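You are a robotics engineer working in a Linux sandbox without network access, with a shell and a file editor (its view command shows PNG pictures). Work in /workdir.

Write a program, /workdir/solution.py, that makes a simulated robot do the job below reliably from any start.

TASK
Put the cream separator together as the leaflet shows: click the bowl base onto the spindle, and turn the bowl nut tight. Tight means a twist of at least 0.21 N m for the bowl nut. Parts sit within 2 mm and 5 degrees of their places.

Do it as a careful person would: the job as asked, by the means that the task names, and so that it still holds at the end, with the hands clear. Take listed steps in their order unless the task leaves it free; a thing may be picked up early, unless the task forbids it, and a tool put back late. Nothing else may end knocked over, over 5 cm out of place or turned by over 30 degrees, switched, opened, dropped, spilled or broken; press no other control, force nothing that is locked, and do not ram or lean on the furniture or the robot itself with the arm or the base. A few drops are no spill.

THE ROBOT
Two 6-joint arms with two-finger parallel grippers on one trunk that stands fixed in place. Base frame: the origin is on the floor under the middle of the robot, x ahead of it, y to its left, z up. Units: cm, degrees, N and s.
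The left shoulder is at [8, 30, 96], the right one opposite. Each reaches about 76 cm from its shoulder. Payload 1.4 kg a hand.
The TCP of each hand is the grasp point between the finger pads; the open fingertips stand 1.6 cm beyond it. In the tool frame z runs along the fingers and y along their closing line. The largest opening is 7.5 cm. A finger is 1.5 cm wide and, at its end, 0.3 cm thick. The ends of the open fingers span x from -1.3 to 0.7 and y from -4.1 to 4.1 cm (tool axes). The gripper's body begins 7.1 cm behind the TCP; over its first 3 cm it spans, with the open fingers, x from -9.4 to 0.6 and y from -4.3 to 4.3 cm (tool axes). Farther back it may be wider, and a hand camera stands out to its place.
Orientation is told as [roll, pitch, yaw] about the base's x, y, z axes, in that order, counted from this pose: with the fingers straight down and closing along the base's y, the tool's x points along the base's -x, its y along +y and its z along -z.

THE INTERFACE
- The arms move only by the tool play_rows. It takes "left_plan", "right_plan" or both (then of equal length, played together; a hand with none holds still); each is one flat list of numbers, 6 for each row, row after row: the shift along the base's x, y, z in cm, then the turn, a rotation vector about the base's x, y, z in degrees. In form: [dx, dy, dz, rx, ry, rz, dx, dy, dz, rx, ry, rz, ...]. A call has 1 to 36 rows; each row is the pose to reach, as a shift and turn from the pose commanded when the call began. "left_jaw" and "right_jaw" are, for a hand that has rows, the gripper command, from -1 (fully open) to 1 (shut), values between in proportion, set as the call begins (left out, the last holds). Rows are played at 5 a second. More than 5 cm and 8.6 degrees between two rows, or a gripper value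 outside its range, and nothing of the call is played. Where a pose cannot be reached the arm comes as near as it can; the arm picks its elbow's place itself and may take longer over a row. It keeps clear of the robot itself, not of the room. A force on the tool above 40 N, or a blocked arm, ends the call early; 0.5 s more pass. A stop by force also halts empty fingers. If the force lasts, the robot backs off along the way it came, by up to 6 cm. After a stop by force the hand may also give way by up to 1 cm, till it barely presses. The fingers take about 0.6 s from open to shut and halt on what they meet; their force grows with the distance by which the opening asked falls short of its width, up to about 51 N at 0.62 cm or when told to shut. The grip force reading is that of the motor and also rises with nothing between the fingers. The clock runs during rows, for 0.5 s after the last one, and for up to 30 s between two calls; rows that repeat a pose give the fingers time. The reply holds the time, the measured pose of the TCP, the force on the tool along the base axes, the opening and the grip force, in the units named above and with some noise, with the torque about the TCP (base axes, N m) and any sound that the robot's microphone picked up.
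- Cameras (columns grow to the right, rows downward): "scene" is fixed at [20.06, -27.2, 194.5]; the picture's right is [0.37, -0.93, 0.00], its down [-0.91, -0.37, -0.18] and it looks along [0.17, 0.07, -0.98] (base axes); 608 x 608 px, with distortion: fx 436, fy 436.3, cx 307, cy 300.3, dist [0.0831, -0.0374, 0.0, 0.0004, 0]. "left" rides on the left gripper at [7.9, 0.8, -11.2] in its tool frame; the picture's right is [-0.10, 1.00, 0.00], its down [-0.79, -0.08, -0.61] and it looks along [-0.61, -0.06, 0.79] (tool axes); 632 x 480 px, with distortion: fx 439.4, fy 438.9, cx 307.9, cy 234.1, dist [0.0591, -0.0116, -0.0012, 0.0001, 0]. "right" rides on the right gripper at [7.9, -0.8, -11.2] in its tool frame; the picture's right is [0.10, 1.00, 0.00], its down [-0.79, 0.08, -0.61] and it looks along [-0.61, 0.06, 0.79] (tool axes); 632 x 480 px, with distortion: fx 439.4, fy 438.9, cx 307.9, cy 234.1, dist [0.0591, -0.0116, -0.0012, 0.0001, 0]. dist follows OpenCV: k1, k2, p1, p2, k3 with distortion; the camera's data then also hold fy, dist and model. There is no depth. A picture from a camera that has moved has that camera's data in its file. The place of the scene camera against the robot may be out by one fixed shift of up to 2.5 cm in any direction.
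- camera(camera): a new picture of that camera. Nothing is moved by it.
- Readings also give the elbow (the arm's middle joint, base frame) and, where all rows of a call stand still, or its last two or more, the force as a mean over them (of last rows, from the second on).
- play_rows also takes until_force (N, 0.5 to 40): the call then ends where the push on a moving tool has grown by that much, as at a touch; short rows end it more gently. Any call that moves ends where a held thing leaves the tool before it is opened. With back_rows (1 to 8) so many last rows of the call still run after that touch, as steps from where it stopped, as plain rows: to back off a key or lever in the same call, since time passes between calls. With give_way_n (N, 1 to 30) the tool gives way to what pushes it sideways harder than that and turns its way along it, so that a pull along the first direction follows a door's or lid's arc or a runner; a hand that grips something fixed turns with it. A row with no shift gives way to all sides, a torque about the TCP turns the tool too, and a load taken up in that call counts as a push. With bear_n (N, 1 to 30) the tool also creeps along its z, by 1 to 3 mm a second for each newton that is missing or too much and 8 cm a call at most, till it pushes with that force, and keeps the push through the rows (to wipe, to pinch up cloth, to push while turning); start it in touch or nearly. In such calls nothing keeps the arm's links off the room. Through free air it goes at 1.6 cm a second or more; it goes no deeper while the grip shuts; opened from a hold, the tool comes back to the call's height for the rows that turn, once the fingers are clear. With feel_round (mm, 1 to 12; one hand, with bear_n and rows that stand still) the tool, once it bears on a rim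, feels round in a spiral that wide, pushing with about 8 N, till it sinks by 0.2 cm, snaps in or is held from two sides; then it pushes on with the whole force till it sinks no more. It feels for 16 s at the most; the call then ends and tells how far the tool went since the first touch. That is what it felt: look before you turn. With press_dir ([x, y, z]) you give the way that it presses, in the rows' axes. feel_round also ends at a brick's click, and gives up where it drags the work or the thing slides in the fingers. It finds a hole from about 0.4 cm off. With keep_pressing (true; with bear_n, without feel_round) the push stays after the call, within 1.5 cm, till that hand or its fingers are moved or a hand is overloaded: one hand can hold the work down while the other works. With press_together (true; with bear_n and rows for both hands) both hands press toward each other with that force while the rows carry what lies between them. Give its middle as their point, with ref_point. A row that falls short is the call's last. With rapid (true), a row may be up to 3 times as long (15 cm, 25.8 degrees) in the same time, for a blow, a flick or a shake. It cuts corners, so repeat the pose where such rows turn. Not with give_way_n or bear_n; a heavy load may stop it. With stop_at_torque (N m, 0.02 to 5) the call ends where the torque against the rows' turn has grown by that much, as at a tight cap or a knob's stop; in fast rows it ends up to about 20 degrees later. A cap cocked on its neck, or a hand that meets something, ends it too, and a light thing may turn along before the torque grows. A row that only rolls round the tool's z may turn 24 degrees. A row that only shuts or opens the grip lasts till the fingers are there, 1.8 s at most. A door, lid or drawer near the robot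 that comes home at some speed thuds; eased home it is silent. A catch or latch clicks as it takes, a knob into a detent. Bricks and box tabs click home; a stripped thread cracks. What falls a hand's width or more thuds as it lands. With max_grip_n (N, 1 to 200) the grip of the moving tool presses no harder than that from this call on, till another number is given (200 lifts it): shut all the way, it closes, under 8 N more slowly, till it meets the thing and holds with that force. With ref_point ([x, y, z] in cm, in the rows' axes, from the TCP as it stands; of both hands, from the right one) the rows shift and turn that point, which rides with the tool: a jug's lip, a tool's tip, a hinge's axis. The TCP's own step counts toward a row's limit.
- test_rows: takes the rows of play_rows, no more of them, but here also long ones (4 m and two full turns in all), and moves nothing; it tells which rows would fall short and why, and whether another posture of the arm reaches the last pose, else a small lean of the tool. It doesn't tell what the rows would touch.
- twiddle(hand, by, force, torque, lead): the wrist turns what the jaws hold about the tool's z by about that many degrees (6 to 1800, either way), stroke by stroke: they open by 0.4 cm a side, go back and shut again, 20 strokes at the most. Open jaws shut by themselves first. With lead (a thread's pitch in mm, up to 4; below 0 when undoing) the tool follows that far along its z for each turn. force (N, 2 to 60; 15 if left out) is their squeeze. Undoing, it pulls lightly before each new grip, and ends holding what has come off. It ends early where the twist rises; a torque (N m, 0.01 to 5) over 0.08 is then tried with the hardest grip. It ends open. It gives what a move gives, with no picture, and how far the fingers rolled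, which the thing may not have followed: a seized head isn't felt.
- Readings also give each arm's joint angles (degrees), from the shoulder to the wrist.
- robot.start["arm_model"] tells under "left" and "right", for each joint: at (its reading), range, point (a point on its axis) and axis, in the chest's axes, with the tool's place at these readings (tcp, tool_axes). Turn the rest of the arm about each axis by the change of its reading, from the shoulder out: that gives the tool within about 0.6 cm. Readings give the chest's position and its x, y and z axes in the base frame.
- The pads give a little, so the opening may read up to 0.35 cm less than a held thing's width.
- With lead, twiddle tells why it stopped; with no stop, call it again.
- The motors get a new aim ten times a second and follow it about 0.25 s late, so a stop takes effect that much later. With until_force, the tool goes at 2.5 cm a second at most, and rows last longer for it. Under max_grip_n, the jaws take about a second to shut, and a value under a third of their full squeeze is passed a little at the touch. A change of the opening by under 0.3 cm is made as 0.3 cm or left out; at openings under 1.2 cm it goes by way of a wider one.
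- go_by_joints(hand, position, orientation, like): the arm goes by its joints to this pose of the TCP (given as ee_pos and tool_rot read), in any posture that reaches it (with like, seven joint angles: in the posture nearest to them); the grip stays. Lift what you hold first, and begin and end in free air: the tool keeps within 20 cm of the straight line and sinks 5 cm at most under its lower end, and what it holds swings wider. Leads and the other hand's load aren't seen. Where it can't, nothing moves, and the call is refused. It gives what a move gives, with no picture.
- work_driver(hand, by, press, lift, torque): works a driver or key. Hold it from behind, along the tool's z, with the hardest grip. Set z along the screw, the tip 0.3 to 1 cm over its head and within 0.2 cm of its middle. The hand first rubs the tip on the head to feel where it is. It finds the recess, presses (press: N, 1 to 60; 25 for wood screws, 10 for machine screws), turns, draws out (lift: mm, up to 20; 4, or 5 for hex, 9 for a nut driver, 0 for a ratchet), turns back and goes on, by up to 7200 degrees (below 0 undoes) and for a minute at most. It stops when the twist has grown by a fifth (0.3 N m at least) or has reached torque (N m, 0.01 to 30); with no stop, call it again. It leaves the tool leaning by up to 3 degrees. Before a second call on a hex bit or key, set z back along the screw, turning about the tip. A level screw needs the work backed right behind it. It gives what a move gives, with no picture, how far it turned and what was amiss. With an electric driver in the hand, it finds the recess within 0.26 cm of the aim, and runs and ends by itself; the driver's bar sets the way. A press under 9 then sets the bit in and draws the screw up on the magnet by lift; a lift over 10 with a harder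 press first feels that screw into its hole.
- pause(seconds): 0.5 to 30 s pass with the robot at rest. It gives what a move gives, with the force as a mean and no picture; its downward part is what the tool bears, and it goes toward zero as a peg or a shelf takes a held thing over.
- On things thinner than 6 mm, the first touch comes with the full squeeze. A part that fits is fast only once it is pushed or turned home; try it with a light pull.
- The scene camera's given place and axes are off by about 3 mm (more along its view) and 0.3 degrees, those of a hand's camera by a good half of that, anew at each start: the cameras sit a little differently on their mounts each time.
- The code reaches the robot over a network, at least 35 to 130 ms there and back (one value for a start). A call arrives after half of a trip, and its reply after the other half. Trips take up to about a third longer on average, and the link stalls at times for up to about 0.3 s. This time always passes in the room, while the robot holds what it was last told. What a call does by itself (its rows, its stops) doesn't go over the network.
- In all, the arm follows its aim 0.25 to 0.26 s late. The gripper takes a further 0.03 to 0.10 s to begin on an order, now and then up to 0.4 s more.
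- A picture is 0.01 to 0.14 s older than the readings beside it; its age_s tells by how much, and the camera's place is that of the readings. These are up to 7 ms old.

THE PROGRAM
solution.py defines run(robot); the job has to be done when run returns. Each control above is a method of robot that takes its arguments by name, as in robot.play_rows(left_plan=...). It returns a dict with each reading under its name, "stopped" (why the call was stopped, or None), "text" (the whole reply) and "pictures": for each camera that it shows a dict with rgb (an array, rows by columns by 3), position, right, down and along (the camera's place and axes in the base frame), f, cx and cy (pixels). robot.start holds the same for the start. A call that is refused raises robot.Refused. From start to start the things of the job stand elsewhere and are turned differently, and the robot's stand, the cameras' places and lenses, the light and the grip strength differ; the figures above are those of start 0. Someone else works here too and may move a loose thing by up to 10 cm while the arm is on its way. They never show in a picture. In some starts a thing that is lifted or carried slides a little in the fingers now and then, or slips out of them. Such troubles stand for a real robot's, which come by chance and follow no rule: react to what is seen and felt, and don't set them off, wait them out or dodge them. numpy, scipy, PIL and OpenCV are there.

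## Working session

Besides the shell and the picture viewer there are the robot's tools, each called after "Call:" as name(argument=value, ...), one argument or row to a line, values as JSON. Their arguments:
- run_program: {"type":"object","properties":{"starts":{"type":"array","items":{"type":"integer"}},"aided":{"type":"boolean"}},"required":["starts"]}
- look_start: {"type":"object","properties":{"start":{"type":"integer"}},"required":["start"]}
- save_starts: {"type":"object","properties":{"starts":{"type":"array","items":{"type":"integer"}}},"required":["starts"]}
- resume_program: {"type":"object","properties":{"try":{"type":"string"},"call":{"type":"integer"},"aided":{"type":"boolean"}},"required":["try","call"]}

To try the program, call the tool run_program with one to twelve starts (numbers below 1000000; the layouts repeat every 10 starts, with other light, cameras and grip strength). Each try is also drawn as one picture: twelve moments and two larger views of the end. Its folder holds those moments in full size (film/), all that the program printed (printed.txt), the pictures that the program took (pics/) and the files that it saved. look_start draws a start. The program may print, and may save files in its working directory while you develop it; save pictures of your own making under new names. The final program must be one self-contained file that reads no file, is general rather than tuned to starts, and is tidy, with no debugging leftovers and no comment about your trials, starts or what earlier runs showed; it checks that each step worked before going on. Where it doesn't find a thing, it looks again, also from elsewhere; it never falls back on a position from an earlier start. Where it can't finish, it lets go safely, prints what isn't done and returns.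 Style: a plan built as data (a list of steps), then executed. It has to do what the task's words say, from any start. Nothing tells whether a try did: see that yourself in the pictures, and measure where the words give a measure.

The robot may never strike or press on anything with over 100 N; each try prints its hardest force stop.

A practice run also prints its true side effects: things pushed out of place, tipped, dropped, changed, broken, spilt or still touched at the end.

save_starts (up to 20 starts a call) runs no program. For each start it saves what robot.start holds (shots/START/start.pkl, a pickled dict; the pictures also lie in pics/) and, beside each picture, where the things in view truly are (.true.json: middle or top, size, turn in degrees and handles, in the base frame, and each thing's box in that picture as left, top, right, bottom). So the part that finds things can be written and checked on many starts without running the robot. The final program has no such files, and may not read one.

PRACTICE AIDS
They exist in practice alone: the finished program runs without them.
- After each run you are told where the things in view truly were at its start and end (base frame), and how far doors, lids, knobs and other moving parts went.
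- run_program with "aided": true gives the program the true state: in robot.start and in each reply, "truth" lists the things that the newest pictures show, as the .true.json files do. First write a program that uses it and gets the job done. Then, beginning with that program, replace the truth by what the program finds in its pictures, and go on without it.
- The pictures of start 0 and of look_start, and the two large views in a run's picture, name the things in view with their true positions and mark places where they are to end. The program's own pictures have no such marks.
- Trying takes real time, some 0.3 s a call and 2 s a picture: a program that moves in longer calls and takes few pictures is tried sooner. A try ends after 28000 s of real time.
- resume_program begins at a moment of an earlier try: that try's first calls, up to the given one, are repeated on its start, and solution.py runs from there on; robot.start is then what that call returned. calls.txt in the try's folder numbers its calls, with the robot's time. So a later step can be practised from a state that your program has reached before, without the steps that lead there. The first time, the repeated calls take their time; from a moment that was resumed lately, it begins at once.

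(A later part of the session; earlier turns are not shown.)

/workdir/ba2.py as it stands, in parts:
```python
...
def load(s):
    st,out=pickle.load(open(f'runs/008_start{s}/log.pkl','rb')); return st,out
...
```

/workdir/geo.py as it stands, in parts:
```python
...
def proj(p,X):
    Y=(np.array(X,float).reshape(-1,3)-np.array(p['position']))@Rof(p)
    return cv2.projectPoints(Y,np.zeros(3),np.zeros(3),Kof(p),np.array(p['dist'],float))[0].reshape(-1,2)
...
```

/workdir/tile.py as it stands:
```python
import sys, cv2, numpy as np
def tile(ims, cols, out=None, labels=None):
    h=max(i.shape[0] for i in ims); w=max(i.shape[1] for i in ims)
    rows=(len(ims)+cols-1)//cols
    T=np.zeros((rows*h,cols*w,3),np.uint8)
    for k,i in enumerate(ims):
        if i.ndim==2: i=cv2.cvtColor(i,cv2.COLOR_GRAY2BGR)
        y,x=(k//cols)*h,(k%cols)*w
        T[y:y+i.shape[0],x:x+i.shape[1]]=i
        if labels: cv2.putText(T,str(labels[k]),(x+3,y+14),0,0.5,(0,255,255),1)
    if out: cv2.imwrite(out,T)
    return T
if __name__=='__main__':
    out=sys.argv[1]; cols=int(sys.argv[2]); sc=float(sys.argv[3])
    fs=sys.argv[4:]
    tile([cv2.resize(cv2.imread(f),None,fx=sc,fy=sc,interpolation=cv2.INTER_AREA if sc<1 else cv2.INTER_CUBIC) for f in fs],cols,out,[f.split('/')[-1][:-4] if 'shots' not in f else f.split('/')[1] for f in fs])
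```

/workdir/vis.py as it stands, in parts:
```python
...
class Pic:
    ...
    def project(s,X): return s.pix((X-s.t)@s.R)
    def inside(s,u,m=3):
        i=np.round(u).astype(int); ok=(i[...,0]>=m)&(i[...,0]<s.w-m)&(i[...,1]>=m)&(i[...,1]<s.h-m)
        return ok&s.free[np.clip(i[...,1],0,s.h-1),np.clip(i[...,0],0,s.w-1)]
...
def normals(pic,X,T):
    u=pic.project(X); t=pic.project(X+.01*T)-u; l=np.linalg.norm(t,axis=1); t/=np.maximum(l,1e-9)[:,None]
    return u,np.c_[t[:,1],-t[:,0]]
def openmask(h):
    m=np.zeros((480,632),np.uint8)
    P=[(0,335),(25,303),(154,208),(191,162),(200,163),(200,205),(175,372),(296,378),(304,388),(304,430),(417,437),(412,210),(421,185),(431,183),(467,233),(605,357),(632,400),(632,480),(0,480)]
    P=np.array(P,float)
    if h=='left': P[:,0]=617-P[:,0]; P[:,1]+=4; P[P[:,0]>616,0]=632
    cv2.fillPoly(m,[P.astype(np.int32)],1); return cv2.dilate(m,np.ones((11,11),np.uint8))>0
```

View /workdir/v/a.png

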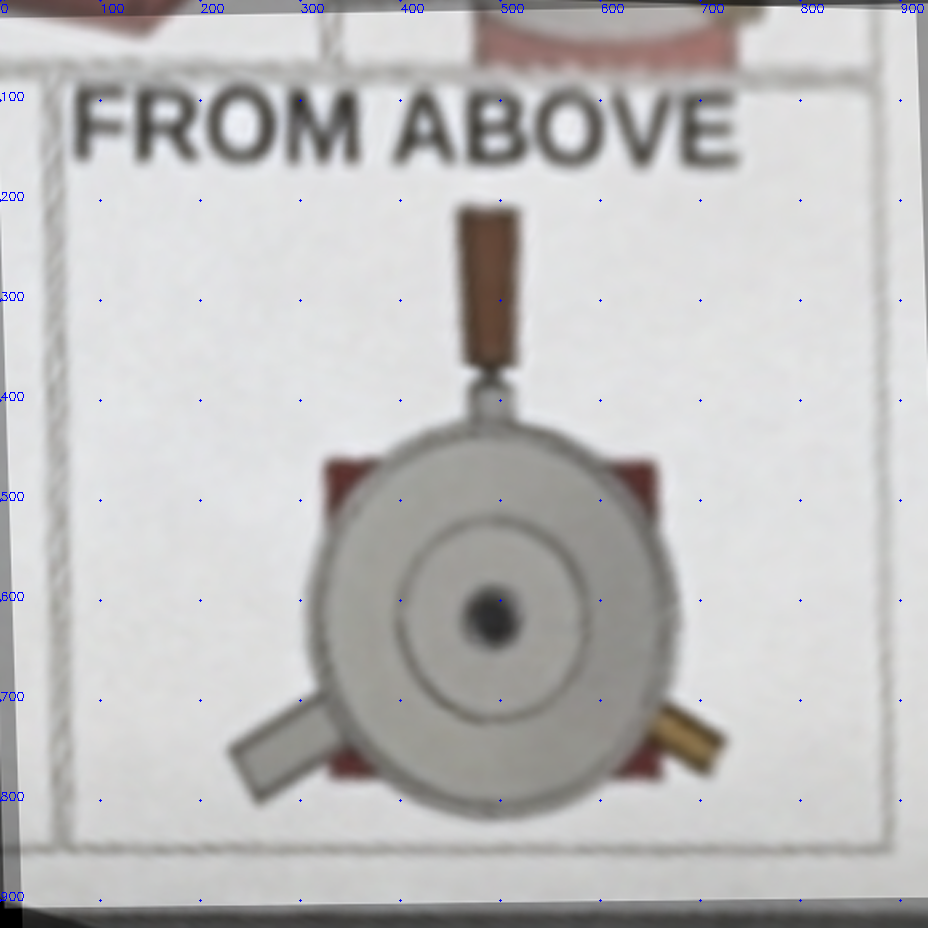

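```bash
cd /workdir
cat > col.py <<'EOF'
import pickle,cv2,numpy as np,geo
np.set_printoptions(precision=2,suppress=True,linewidth=200)
D=[]
for s in (20,21,32,23,24,25,26,27,28,29):
    st,out=pickle.load(open(f'runs/010_start{s}/log.pkl','rb')); c=out[0][2]; D.append((c['pictures']['scene'],c['truth']))
print(type(D[0][1]), str(D[0][1])[:300])
from tile import tile
ims=[]
for p,t in D[:6]:
    X,Y=np.meshgrid(np.arange(85,25,-.125),np.arange(38,-85,-.125),indexing='ij')
    u=geo.proj(p,np.c_[X.ravel(),Y.ravel(),np.full(X.size,75.)]).reshape(*X.shape,2).astype(np.float32)
    im=cv2.remap(p['rgb'][:,:,::-1],u,None,cv2.INTER_CUBIC); m=np.median(im[im.sum(2)>0],0); print(m[::-1])
    ims.append(np.clip(im*(np.array([68,74,60])/m),0,255).astype(np.uint8))
tile(ims,2,'v/a.png')
EOF
python3 col.py
```

```text
<class 'list'> [{'name': 'bowl seal', 'centre': [31.9, -59.2, 76.2], 'size': [6.3, 6.3, 0.4], 'yaw': -75.0, 'tilt': 0, 'foot_top_z': [76.0, 76.4]}, {'name': 'milk distributor', 'centre': [33.2, -32.4, 76.7], 'size': [5.0, 5.0, 5.4], 'yaw': -112.0, 'tilt': 0, 'foot_top_z': [74.0, 79.4]}, {'name': 'cone disc', 'cent
[83. 90. 80.]
[71. 69. 57.]
[82. 79. 69.]
[91. 92. 79.]
[92. 88. 70.]
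[92. 89. 70.]
```

View /workdir/v/a.png

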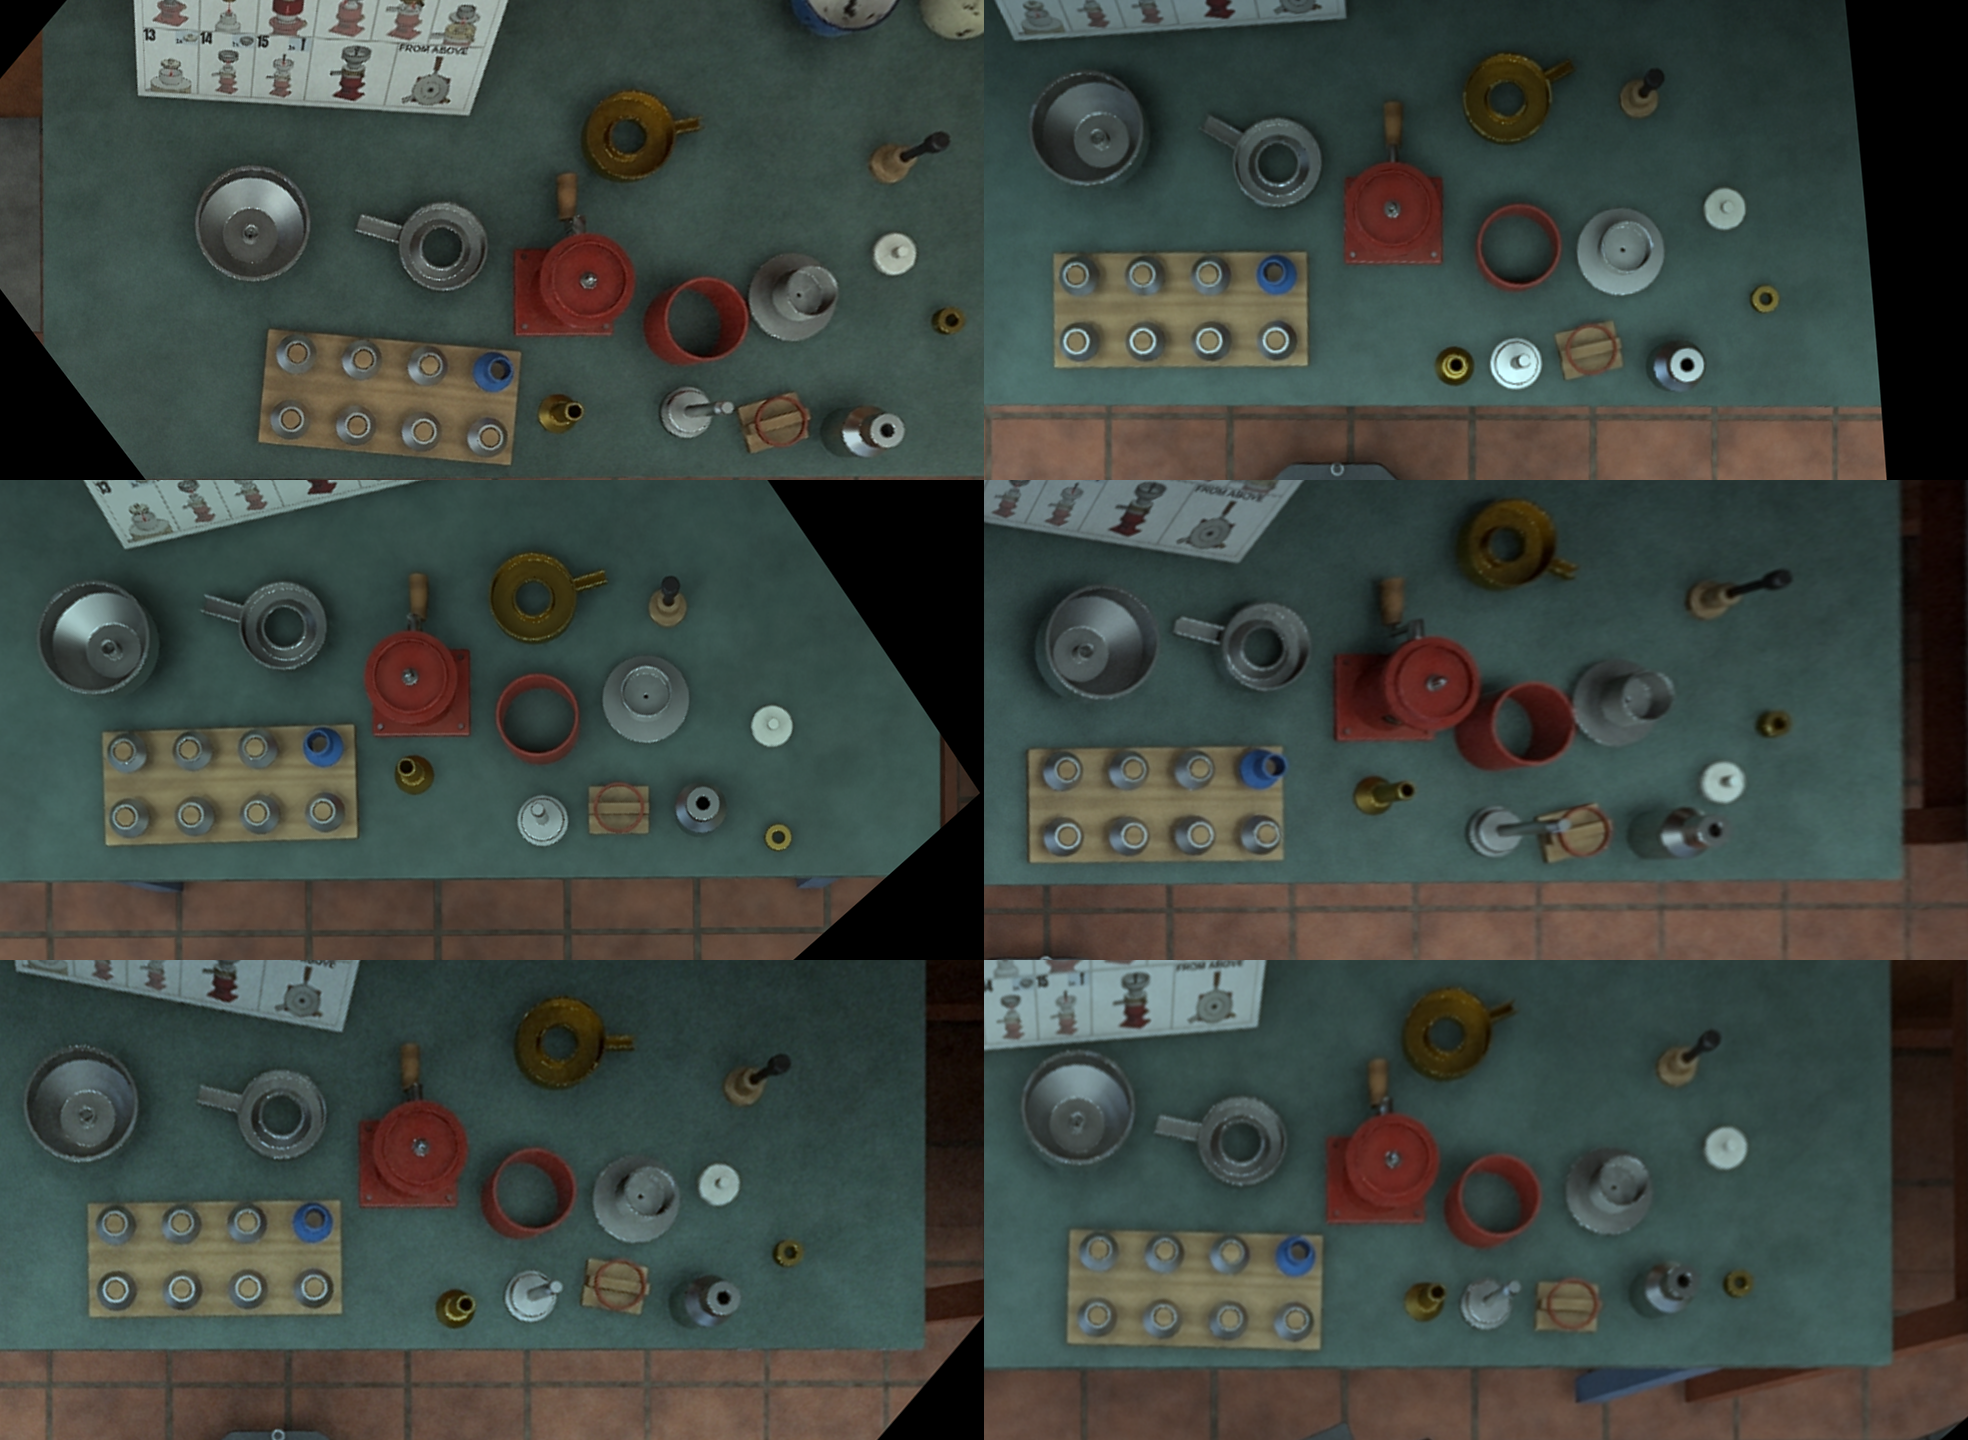

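```bash
cd /workdir && cat > crop.py <<'EOF'
import pickle,cv2,numpy as np,sys
from vis import *; from tile import tile
st,out=pickle.load(open('runs/008_start2/log.pkl','rb')); P=pickle.load(open('poses2.pkl','rb'))
ims=[]
for X,rad in (((43.5,-38,75.5),6),((39.84,-58.19,74.6),3),((43.1,-1.2,76),4.5),((67.4,9,75),6),((71.5,-32,75),5),((69.1,-44.37,78),5.5)):
    X=np.array(X); c=[]
    for (h,q,r,cam),(sc,R,t) in zip(out,P):
        if sc<.5: continue
        p=Pic(cam['pictures'][h],openmask(h)); p.R,p.t=R,t; Y=(X-t)@R
        if Y[2]<5: continue
        u=p.project(X); s=rad*p.f[0]/Y[2]
        if p.inside(u+np.array([[0,0],[s*.6,0],[-s*.6,0],[0,s*.4],[0,-s*.4]])).all(): c.append((Y[2],u,s,p,(t[2]-X[2])/np.linalg.norm(t-X)))
    c.sort(key=lambda a:a[0]); c=c[:6]; 
    for d,u,s,p,el in (min(c,key=lambda a:a[4]),max(c,key=lambda a:a[4])):
        k=160/s; M=np.array([[-k,0,160+k*u[0]],[0,-k,160+k*u[1]]]); im=cv2.warpAffine(p.rgb[:,:,::-1],M,(320,320),flags=cv2.INTER_CUBIC); ims.append((255*(im/255)**.7).astype(np.uint8))
tile(ims,4,'v/a.png')
EOF
python3 crop.py
```

```text
(no output)
```

View /workdir/v/a.png

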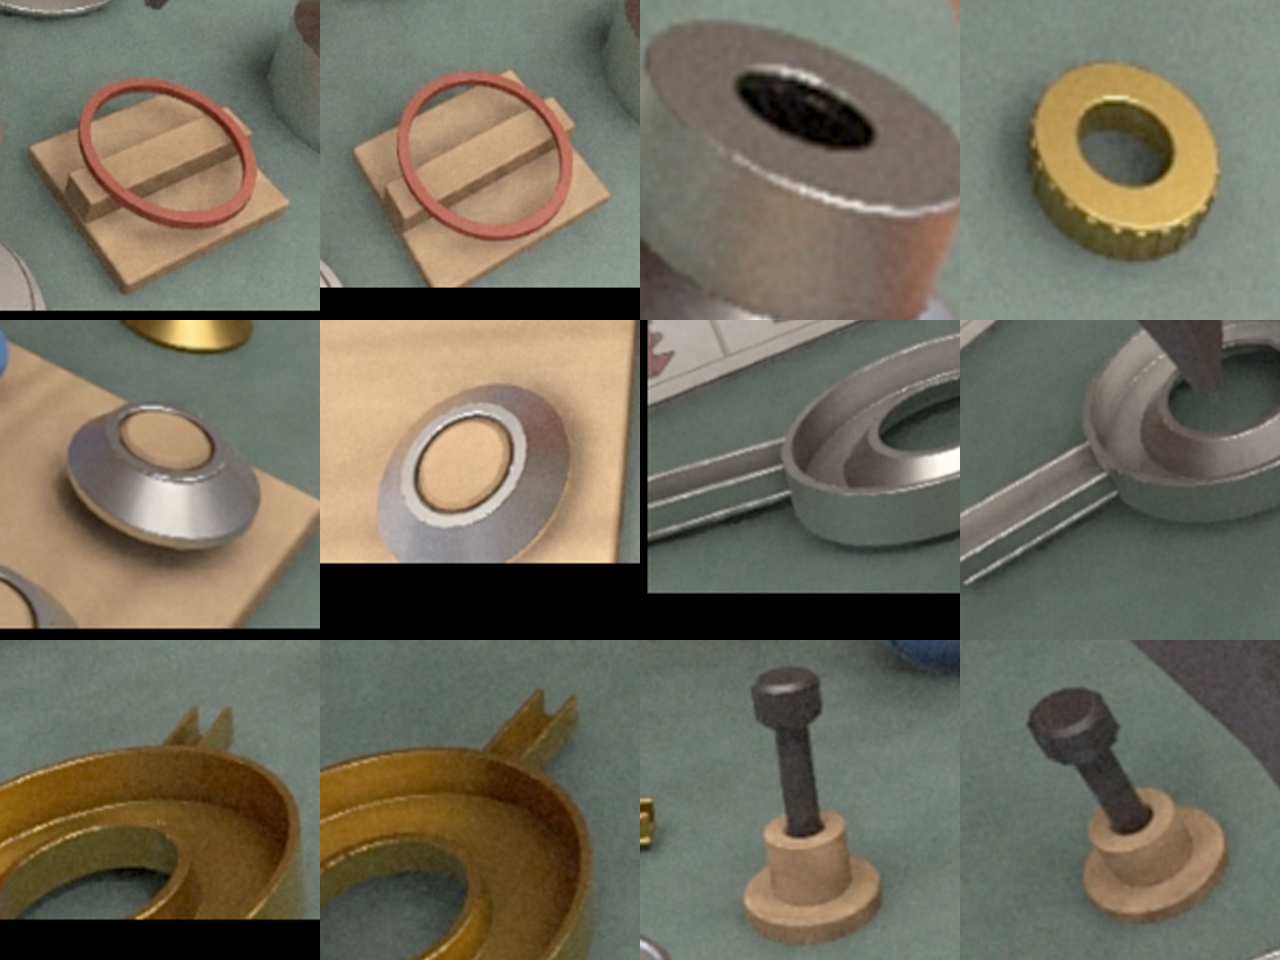

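```bash
mkdir -p /workdir/src && cd /workdir && cat > src/a_geometry.py <<'EOF'
"""Puts the cream separator together.

The parts are found in the scene picture and measured in the hands' pictures by their outlines.
The same pictures teach a filter how far each arm's readings are off. Units: cm, degrees, N.
"""
import itertools
import math
from dataclasses import dataclass

import cv2
import numpy as np
from scipy.spatial.transform import Rotation

TABLE = 74.0
UP = np.array([0.0, 0.0, 1.0])
FINGERS_DOWN = np.diag([-1.0, 1.0, -1.0])
HANDS = ("right", "left")


class Trouble(Exception):
    """A step that did not work."""


# ---------------------------------------------------------------- geometry

def spin(vector):
    """The rotation matrices of rotation vectors in degrees."""
    x, y, z = np.moveaxis(np.radians(np.asarray(vector, float)), -1, 0)
    angle = np.sqrt(x * x + y * y + z * z)[..., None, None] + 1e-12
    zero = np.zeros_like(x)
    cross = np.stack([zero, -z, y, z, zero, -x, -y, x, zero], -1).reshape(x.shape + (3, 3)) / angle
    return np.eye(3) + np.sin(angle) * cross + (1 - np.cos(angle)) * (cross @ cross)


def frame(axes, place):
    """Poses as 4 x 4 matrices."""
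    axes, place = np.asarray(axes, float), np.asarray(place, float)
    pose = np.zeros(np.broadcast_shapes(axes.shape[:-2], place.shape[:-1]) + (4, 4))
    pose[..., :3, :3], pose[..., :3, 3], pose[..., 3, 3] = axes, place, 1
    return pose


def upright(place, yaw=0.0):
    return frame(spin(UP * yaw), place)


def pitched(place, yaw, pitch):
    """A tool pose whose fingers lean forward from straight down and close along a level line."""
    return frame(spin(UP * yaw) @ spin([0, -pitch, 0]) @ FINGERS_DOWN, place)


def raised(pose, height):
    return frame(pose[..., :3, :3], pose[..., :3, 3] + np.multiply.outer(height, UP))


def nudged(pose, step):
    """The pose after a shift and a turn about its own origin, both in base axes."""
    return frame(spin(step[..., 3:]) @ pose[..., :3, :3], pose[..., :3, 3] + step[..., :3])


def step_between(start, end):
    turn = end[..., :3, :3] @ np.swapaxes(start[..., :3, :3], -1, -2)
    shift = end[..., :3, 3] - start[..., :3, 3]
    vector = Rotation.from_matrix(turn.reshape(-1, 3, 3)).as_rotvec(degrees=True)
    return np.concatenate([shift, vector.reshape(shift.shape)], -1)


def carry(pose, points):
    """Points of the pose's frame in the frame outside it."""
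    return points @ np.swapaxes(pose[..., :3, :3], -1, -2) + (
        pose[:3, 3] if pose.ndim == 2 else pose[..., None, :3, 3])


def within(pose, points):
    return (points - pose[:3, 3]) @ pose[:3, :3]


def squared_up(axes):
    u, _, v = np.linalg.svd(np.array(axes, float).T)
    return u @ v


def wrap(angle):
    return (angle + 180) % 360 - 180


def bearing(vector):
    return math.degrees(math.atan2(vector[1], vector[0]))


def tilt_of(pose):
    return math.degrees(math.acos(np.clip(pose[2, 2], -1, 1)))


def length(vector):
    return np.linalg.norm(vector, axis=-1)


EOF
cat > src/b_shapes.py <<'EOF'
# ---------------------------------------------------------------- the parts' shapes

@dataclass
class Block:
    """A box on a turned body: from near to far along the body's x, to half either side, from low to high."""
    near: float
    far: float
    half: float
    low: float
    high: float
    colour: str
    sharp: bool = True

    def corners(self, height):
        return np.array([[self.near, -self.half, height], [self.far, -self.half, height],
                         [self.far, self.half, height], [self.near, self.half, height]])

    def edges(self):
        """The ends of each edge and the direction that it is seen from."""
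        top, foot = self.corners(self.high), self.corners(self.low)
        for i in range(4 if self.sharp else 0):
            yield top[i - 1], top[i], UP
            side = np.cross(foot[i] - foot[i - 1], UP)
            yield foot[i - 1], foot[i], side / length(side)

    def clearance(self, points):
        low, high = self.corners(self.low)[0], self.corners(self.high)[2]
        beyond = np.maximum(low - points, points - high)
        return length(np.maximum(beyond, 0)) + np.minimum(beyond.max(-1), 0)

    def hides(self, points, eye):
        way = eye - points + 1e-9
        ends = np.array([(self.corners(self.low)[0] - points) / way, (self.corners(self.high)[2] - points) / way])
        return np.maximum(ends.min(0).max(-1), 1e-4) < np.minimum(ends.max(0).min(-1), 1)


class Shape:
    """A turned body. Its section is a list of corners (radius, height), counter-clockwise."""

    def __init__(self, colour, section, blocks=()):
        self.colour, self.blocks = colour, blocks
        self.corners = np.array(section, float).reshape(-1, 2)
        self.sides = np.roll(self.corners, -1, 0) - self.corners
        self.normals = self.sides[:, ::-1] * [1, -1] / length(self.sides)[:, None]
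        self.radius, self.height = self.corners.max(0, initial=0)
        self.height = max([self.height] + [b.high for b in blocks])
        self.span = max([self.radius] + [math.hypot(b.far, b.half) for b in blocks])

    def hides(self, points, eye):
        """Which points the body hides from the eye; all in its own frame."""
        hidden = np.zeros(len(points), bool)
        middle, way = UP * self.height / 2, eye - points
        share = np.clip(((middle - points) * way).sum(1) / (way * way).sum(1), 0, 1)
        near = length(points + share[:, None] * way - middle) < math.hypot(self.span, self.height / 2)
        if near.any():
            hidden[near] = self._crosses(points[near], way[near])
            for block in self.blocks:
                hidden[near] |= block.hides(points[near], eye)
        return hidden

    def _crosses(self, points, way):
        (r, z), (dr, dz) = self.corners.T, self.sides.T
        flat = np.abs(dz) < 1e-3
        slope = dr / np.where(flat, 1, dz)
        pp, pw, ww = ((a[:, :2] * b[:, :2]).sum(1)[:, None] for a, b in ((points, points), (points, way), (way, way)))
        height, climb = points[:, 2:], way[:, 2:] + 1e-9
        r0, r1 = r + slope * (height - z), slope * climb
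        a, b, c = ww - r1 * r1 + 1e-9, pw - r0 * r1, pp - r0 * r0
        root = np.sqrt(np.maximum(b * b - a * c, 0))
        hit = np.zeros(a.shape, bool)
        for t in ((-b - root) / a, (-b + root) / a):
            rise = height + t * climb - z
            hit |= ~flat & (root > 0) & (t > 1e-4) & (t < 1) & (rise * (rise - dz) < 0)
        t = (z - height) / climb
        out = np.sqrt(np.maximum(pp + 2 * t * pw + t * t * ww, 0)) - r
        return (hit | flat & (t > 1e-4) & (t < 1) & (out * (out - dr) < 0)).any(1)

    def outline(self, eye, gap, blocks=True):
        """Points a gap apart on the edges that the eye sees: place, tangent and the way out of the body."""
        rows = [np.zeros((0, 3, 3))]
        reach, toward = math.hypot(*eye[:2]) + 1e-6, math.atan2(eye[1], eye[0])
        for i, ((r, z), side, normal) in enumerate(zip(self.corners, self.sides, self.normals)):
            if r > 0:
                angles = toward + np.linspace(0, 2 * math.pi, int(np.clip(2 * math.pi * r / gap, 10, 160)), False)
                out = normal + self.normals[i - 1]
                round_about = turned([1, 0], angles + math.pi / 2)
                rows.append(np.stack([turned([r, z], angles), round_about, turned(out / length(out), angles)], 1))
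            count = int(length(side) / gap)
            grazing = (r - normal[1] * (eye[2] - z) / max(normal[0], 1e-6)) / reach
            if normal[0] > 0.1 and abs(grazing) < 0.98 and count:
                places = [r, z] + np.outer((np.arange(count) + 0.5) / count, side)
                for angle in toward + np.array([1, -1]) * math.acos(grazing):
                    angles = np.full(count, angle)
                    rows.append(np.stack([turned(v, angles) for v in (places, side / length(side), normal)], 1))
        for block in self.blocks if blocks else ():
            for start, end, out in block.edges():
                count = int(length(end - start) / gap)
                places = start + np.outer((np.arange(count) + 0.5) / max(count, 1), end - start)
                rows.append(np.stack(np.broadcast_arrays(places, (end - start) / length(end - start), out), 1))
        rows = np.concatenate(rows)
        return rows[~self.hides(rows[:, 0] + 0.04 * rows[:, 2], eye)]

    def surface(self, gap):
        """Points a gap apart all over the turned body, and their normals."""
        rows = [np.zeros((0, 2, 3))]
        for corner, side, normal in zip(self.corners, self.sides, self.normals):
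            rings = math.ceil(length(side) / gap)
            for ring in range(rings):
                place = corner + side * (ring + 0.5) / rings
                count = round(2 * math.pi * place[0] * length(side) / rings / gap ** 2)
                angles = 2.4 * len(rows) + np.linspace(0, 2 * math.pi, count, False)
                rows.append(np.stack([turned(place, angles), turned(normal, angles)], 1))
        return np.concatenate(rows)

    def clearance(self, points):
        """How far points of its own frame are from the body; below 0 inside it."""
        gaps = np.full(points.shape[:-1], np.inf)
        if len(self.corners):
            offsets = np.stack([length(points[..., :2]), points[..., 2]], -1)[..., None, :] - self.corners
            share = np.clip((offsets * self.sides).sum(-1) / (self.sides ** 2).sum(-1), 0, 1)
            gaps = length(offsets - share[..., None] * self.sides).min(-1)
            level = offsets[..., 1] / (self.sides[:, 1] + 1e-9)
            crossings = ((level >= 0) & (level < 1) & (offsets[..., 0] < level * self.sides[:, 0])).sum(-1)
            gaps = np.where(crossings % 2, -gaps, gaps)
        for block in self.blocks:
            gaps = np.minimum(gaps, block.clearance(points))
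        return gaps


def turned(section_points, angles):
    """Points or directions (radius, height) of a section, turned about the axis by angles in radians."""
    r, z = np.moveaxis(np.asarray(section_points, float), -1, 0)
    return np.stack(np.broadcast_arrays(r * np.cos(angles), r * np.sin(angles), z), -1)


SHAPES = {
    "drive unit": Shape("red", [(0, .78), (4.37, .78), (4.37, 7.02), (5.59, 7.02), (5.59, 7.8), (4.57, 7.8),
                                (4.57, 8.16), (4.3, 8.45), (4.2, 8.45), (4.2, 7.8), (.98, 7.8), (.98, 8.15),
                                (.47, 8.15), (.47, 9.3), (.3, 9.53), (0, 9.53)],
                        [Block(-5.5, 5.5, 6.16, 0, .78, "red"), Block(8.8, 14.0, .9, 1.0, 2.8, "wood", False)]),
    "bowl base": Shape("steel", [(0, 0), (3.18, 0), (3.18, .74), (2.55, .74), (2.55, 1.65), (.8, 1.65), (.8, 9.5),
                                 (.64, 9.72), (0, 9.72)]),
    "bowl seal": Shape("red", [(2.75, 0), (3.14, 0), (3.14, .39), (2.75, .39)]),
    "milk distributor": Shape("brass", [(.85, 0), (2.48, 0), (2.48, .3), (1.5, 1.39), (1.18, 1.39), (1.18, 5.2),
                                        (1.02, 5.4), (.85, 5.4)]),
    "cone disc": Shape("steel", [(2.3, 0), (2.48, 0), (2.48, .3), (1.55, 1.33), (1.25, 1.33), (1.25, 1.1)]),
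    "top disc": Shape("blue", [(2.3, 0), (2.48, 0), (2.48, .3), (1.54, 1.25), (1.54, 3), (1.24, 3), (1.24, 1.1)]),
    "bowl hood": Shape("steel", [(2.77, 0), (3.13, 0), (3.13, 4.18), (1.99, 5.31), (1.99, 7.2), (.85, 7.2),
                                 (.85, 6.8), (1.66, 6.8), (1.66, 5.2), (2.77, 3.9)]),
    "bowl nut": Shape("brass", [(.83, 0), (1.59, 0), (1.59, 1.24), (.83, 1.24)]),
    "bowl guard": Shape("red", [(4.68, 0), (5.04, 0), (5.04, 5.4), (4.68, 5.4)]),
    "skim spout": Shape("steel", [(4.2, 0), (4.55, 0), (4.55, .47), (5.47, .47), (5.47, 2.43), (5.19, 2.43),
                                  (5.19, .8), (3.83, .8), (2.6, 1.83), (2.48, 1.83), (3.5, .47), (4.2, .47)],
                        [Block(5.3, 10.9, 1.15, .47, 1.7, "steel")]),
    "cream spout": Shape("brass", [(4.75, 0), (5.05, 0), (5.05, .47), (5.47, .47), (5.47, 2.41), (5.2, 2.41),
                                   (5.2, .82), (2.55, .82), (2.55, 1.82), (2.16, 1.82), (2.16, .55), (4.75, .55)],
                         [Block(5.3, 9.6, .72, .47, 1.7, "brass")]),
    "float chamber": Shape("steel", [(0, 0), (5.03, 0), (5.03, .47), (5.5, .47), (5.5, .72), (2.58, 1.39),
                                     (2.58, 1.65), (3.15, 1.65), (3.15, 4.5), (2.9, 4.5), (2.9, 1.95), (0, 1.95)]),
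    "milk float": Shape("white", [(0, 0), (2.59, 0), (2.59, .7), (.7, .92), (.7, 2.04), (0, 2.04)]),
    "milk tank": Shape("steel", [(0, 0), (2.75, 0), (2.75, .59), (3.6, .59), (6.9, 3.45), (6.9, 6.54), (6.48, 6.54),
                                 (6.48, 3.5), (3.4, .94), (1.06, .94), (1.06, 2.52), (.69, 2.52), (.69, .94),
                                 (0, .94)]),
    "tank stopper": Shape("black", [(0, 0), (.58, 0), (.58, 6.53), (1.11, 6.53), (1.11, 7.7), (.9, 7.89), (0, 7.89)]),
    "holder": Shape("wood", [(0, 0), (2.39, 0), (2.39, .67), (1.39, .67), (1.39, 2.93), (.7, 2.93), (.7, .67),
                             (0, .67)]),
    "peg": Shape("wood", [(0, .8), (2.1, .8), (2.1, 2.1), (1.17, 2.1), (1.17, 3.3), (0, 3.3)]),
    "seal stand": Shape("wood", [], [Block(-2.9, 2.9, 3.75, 0, .7, "wood"), Block(-.7, .7, 3.9, .7, 2.0, "wood")]),
}

# What a part waits on, and how high above the table its foot is then.
STANDS = {"bowl seal": ("seal stand", 2.0), "cone disc": ("peg", 2.1), "top disc": ("peg", 2.1),
          "tank stopper": ("holder", .67)}


EOF
cat > build.py <<'EOF'
import glob
src=''.join(open(f).read() for f in sorted(glob.glob('/workdir/src/*.py'))).rstrip()+'\n'
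open('/workdir/main.py','w').write(src)
EOF
cat > fingers.py <<'EOF'
import pickle,cv2,numpy as np
from tile import tile
log,pics=pickle.load(open('runs/005_start2/log.pkl','rb'))
ims=[]
for h,j,r,c in pics:
    if h=='right' and len(ims)<6: ims.append((255*(c['pictures'][h]['rgb'][:,:,::-1]/255)**.55).astype(np.uint8)); print(j,r[h+'_gripper_width'])
tile([ims[0],ims[2],ims[4]],3,'v/a.png')
EOF
python3 fingers.py
```

```text
-1 7.5
-0.5 5.6
0 3.8
0.5 1.9
0.8 0.81
1 0.0
```

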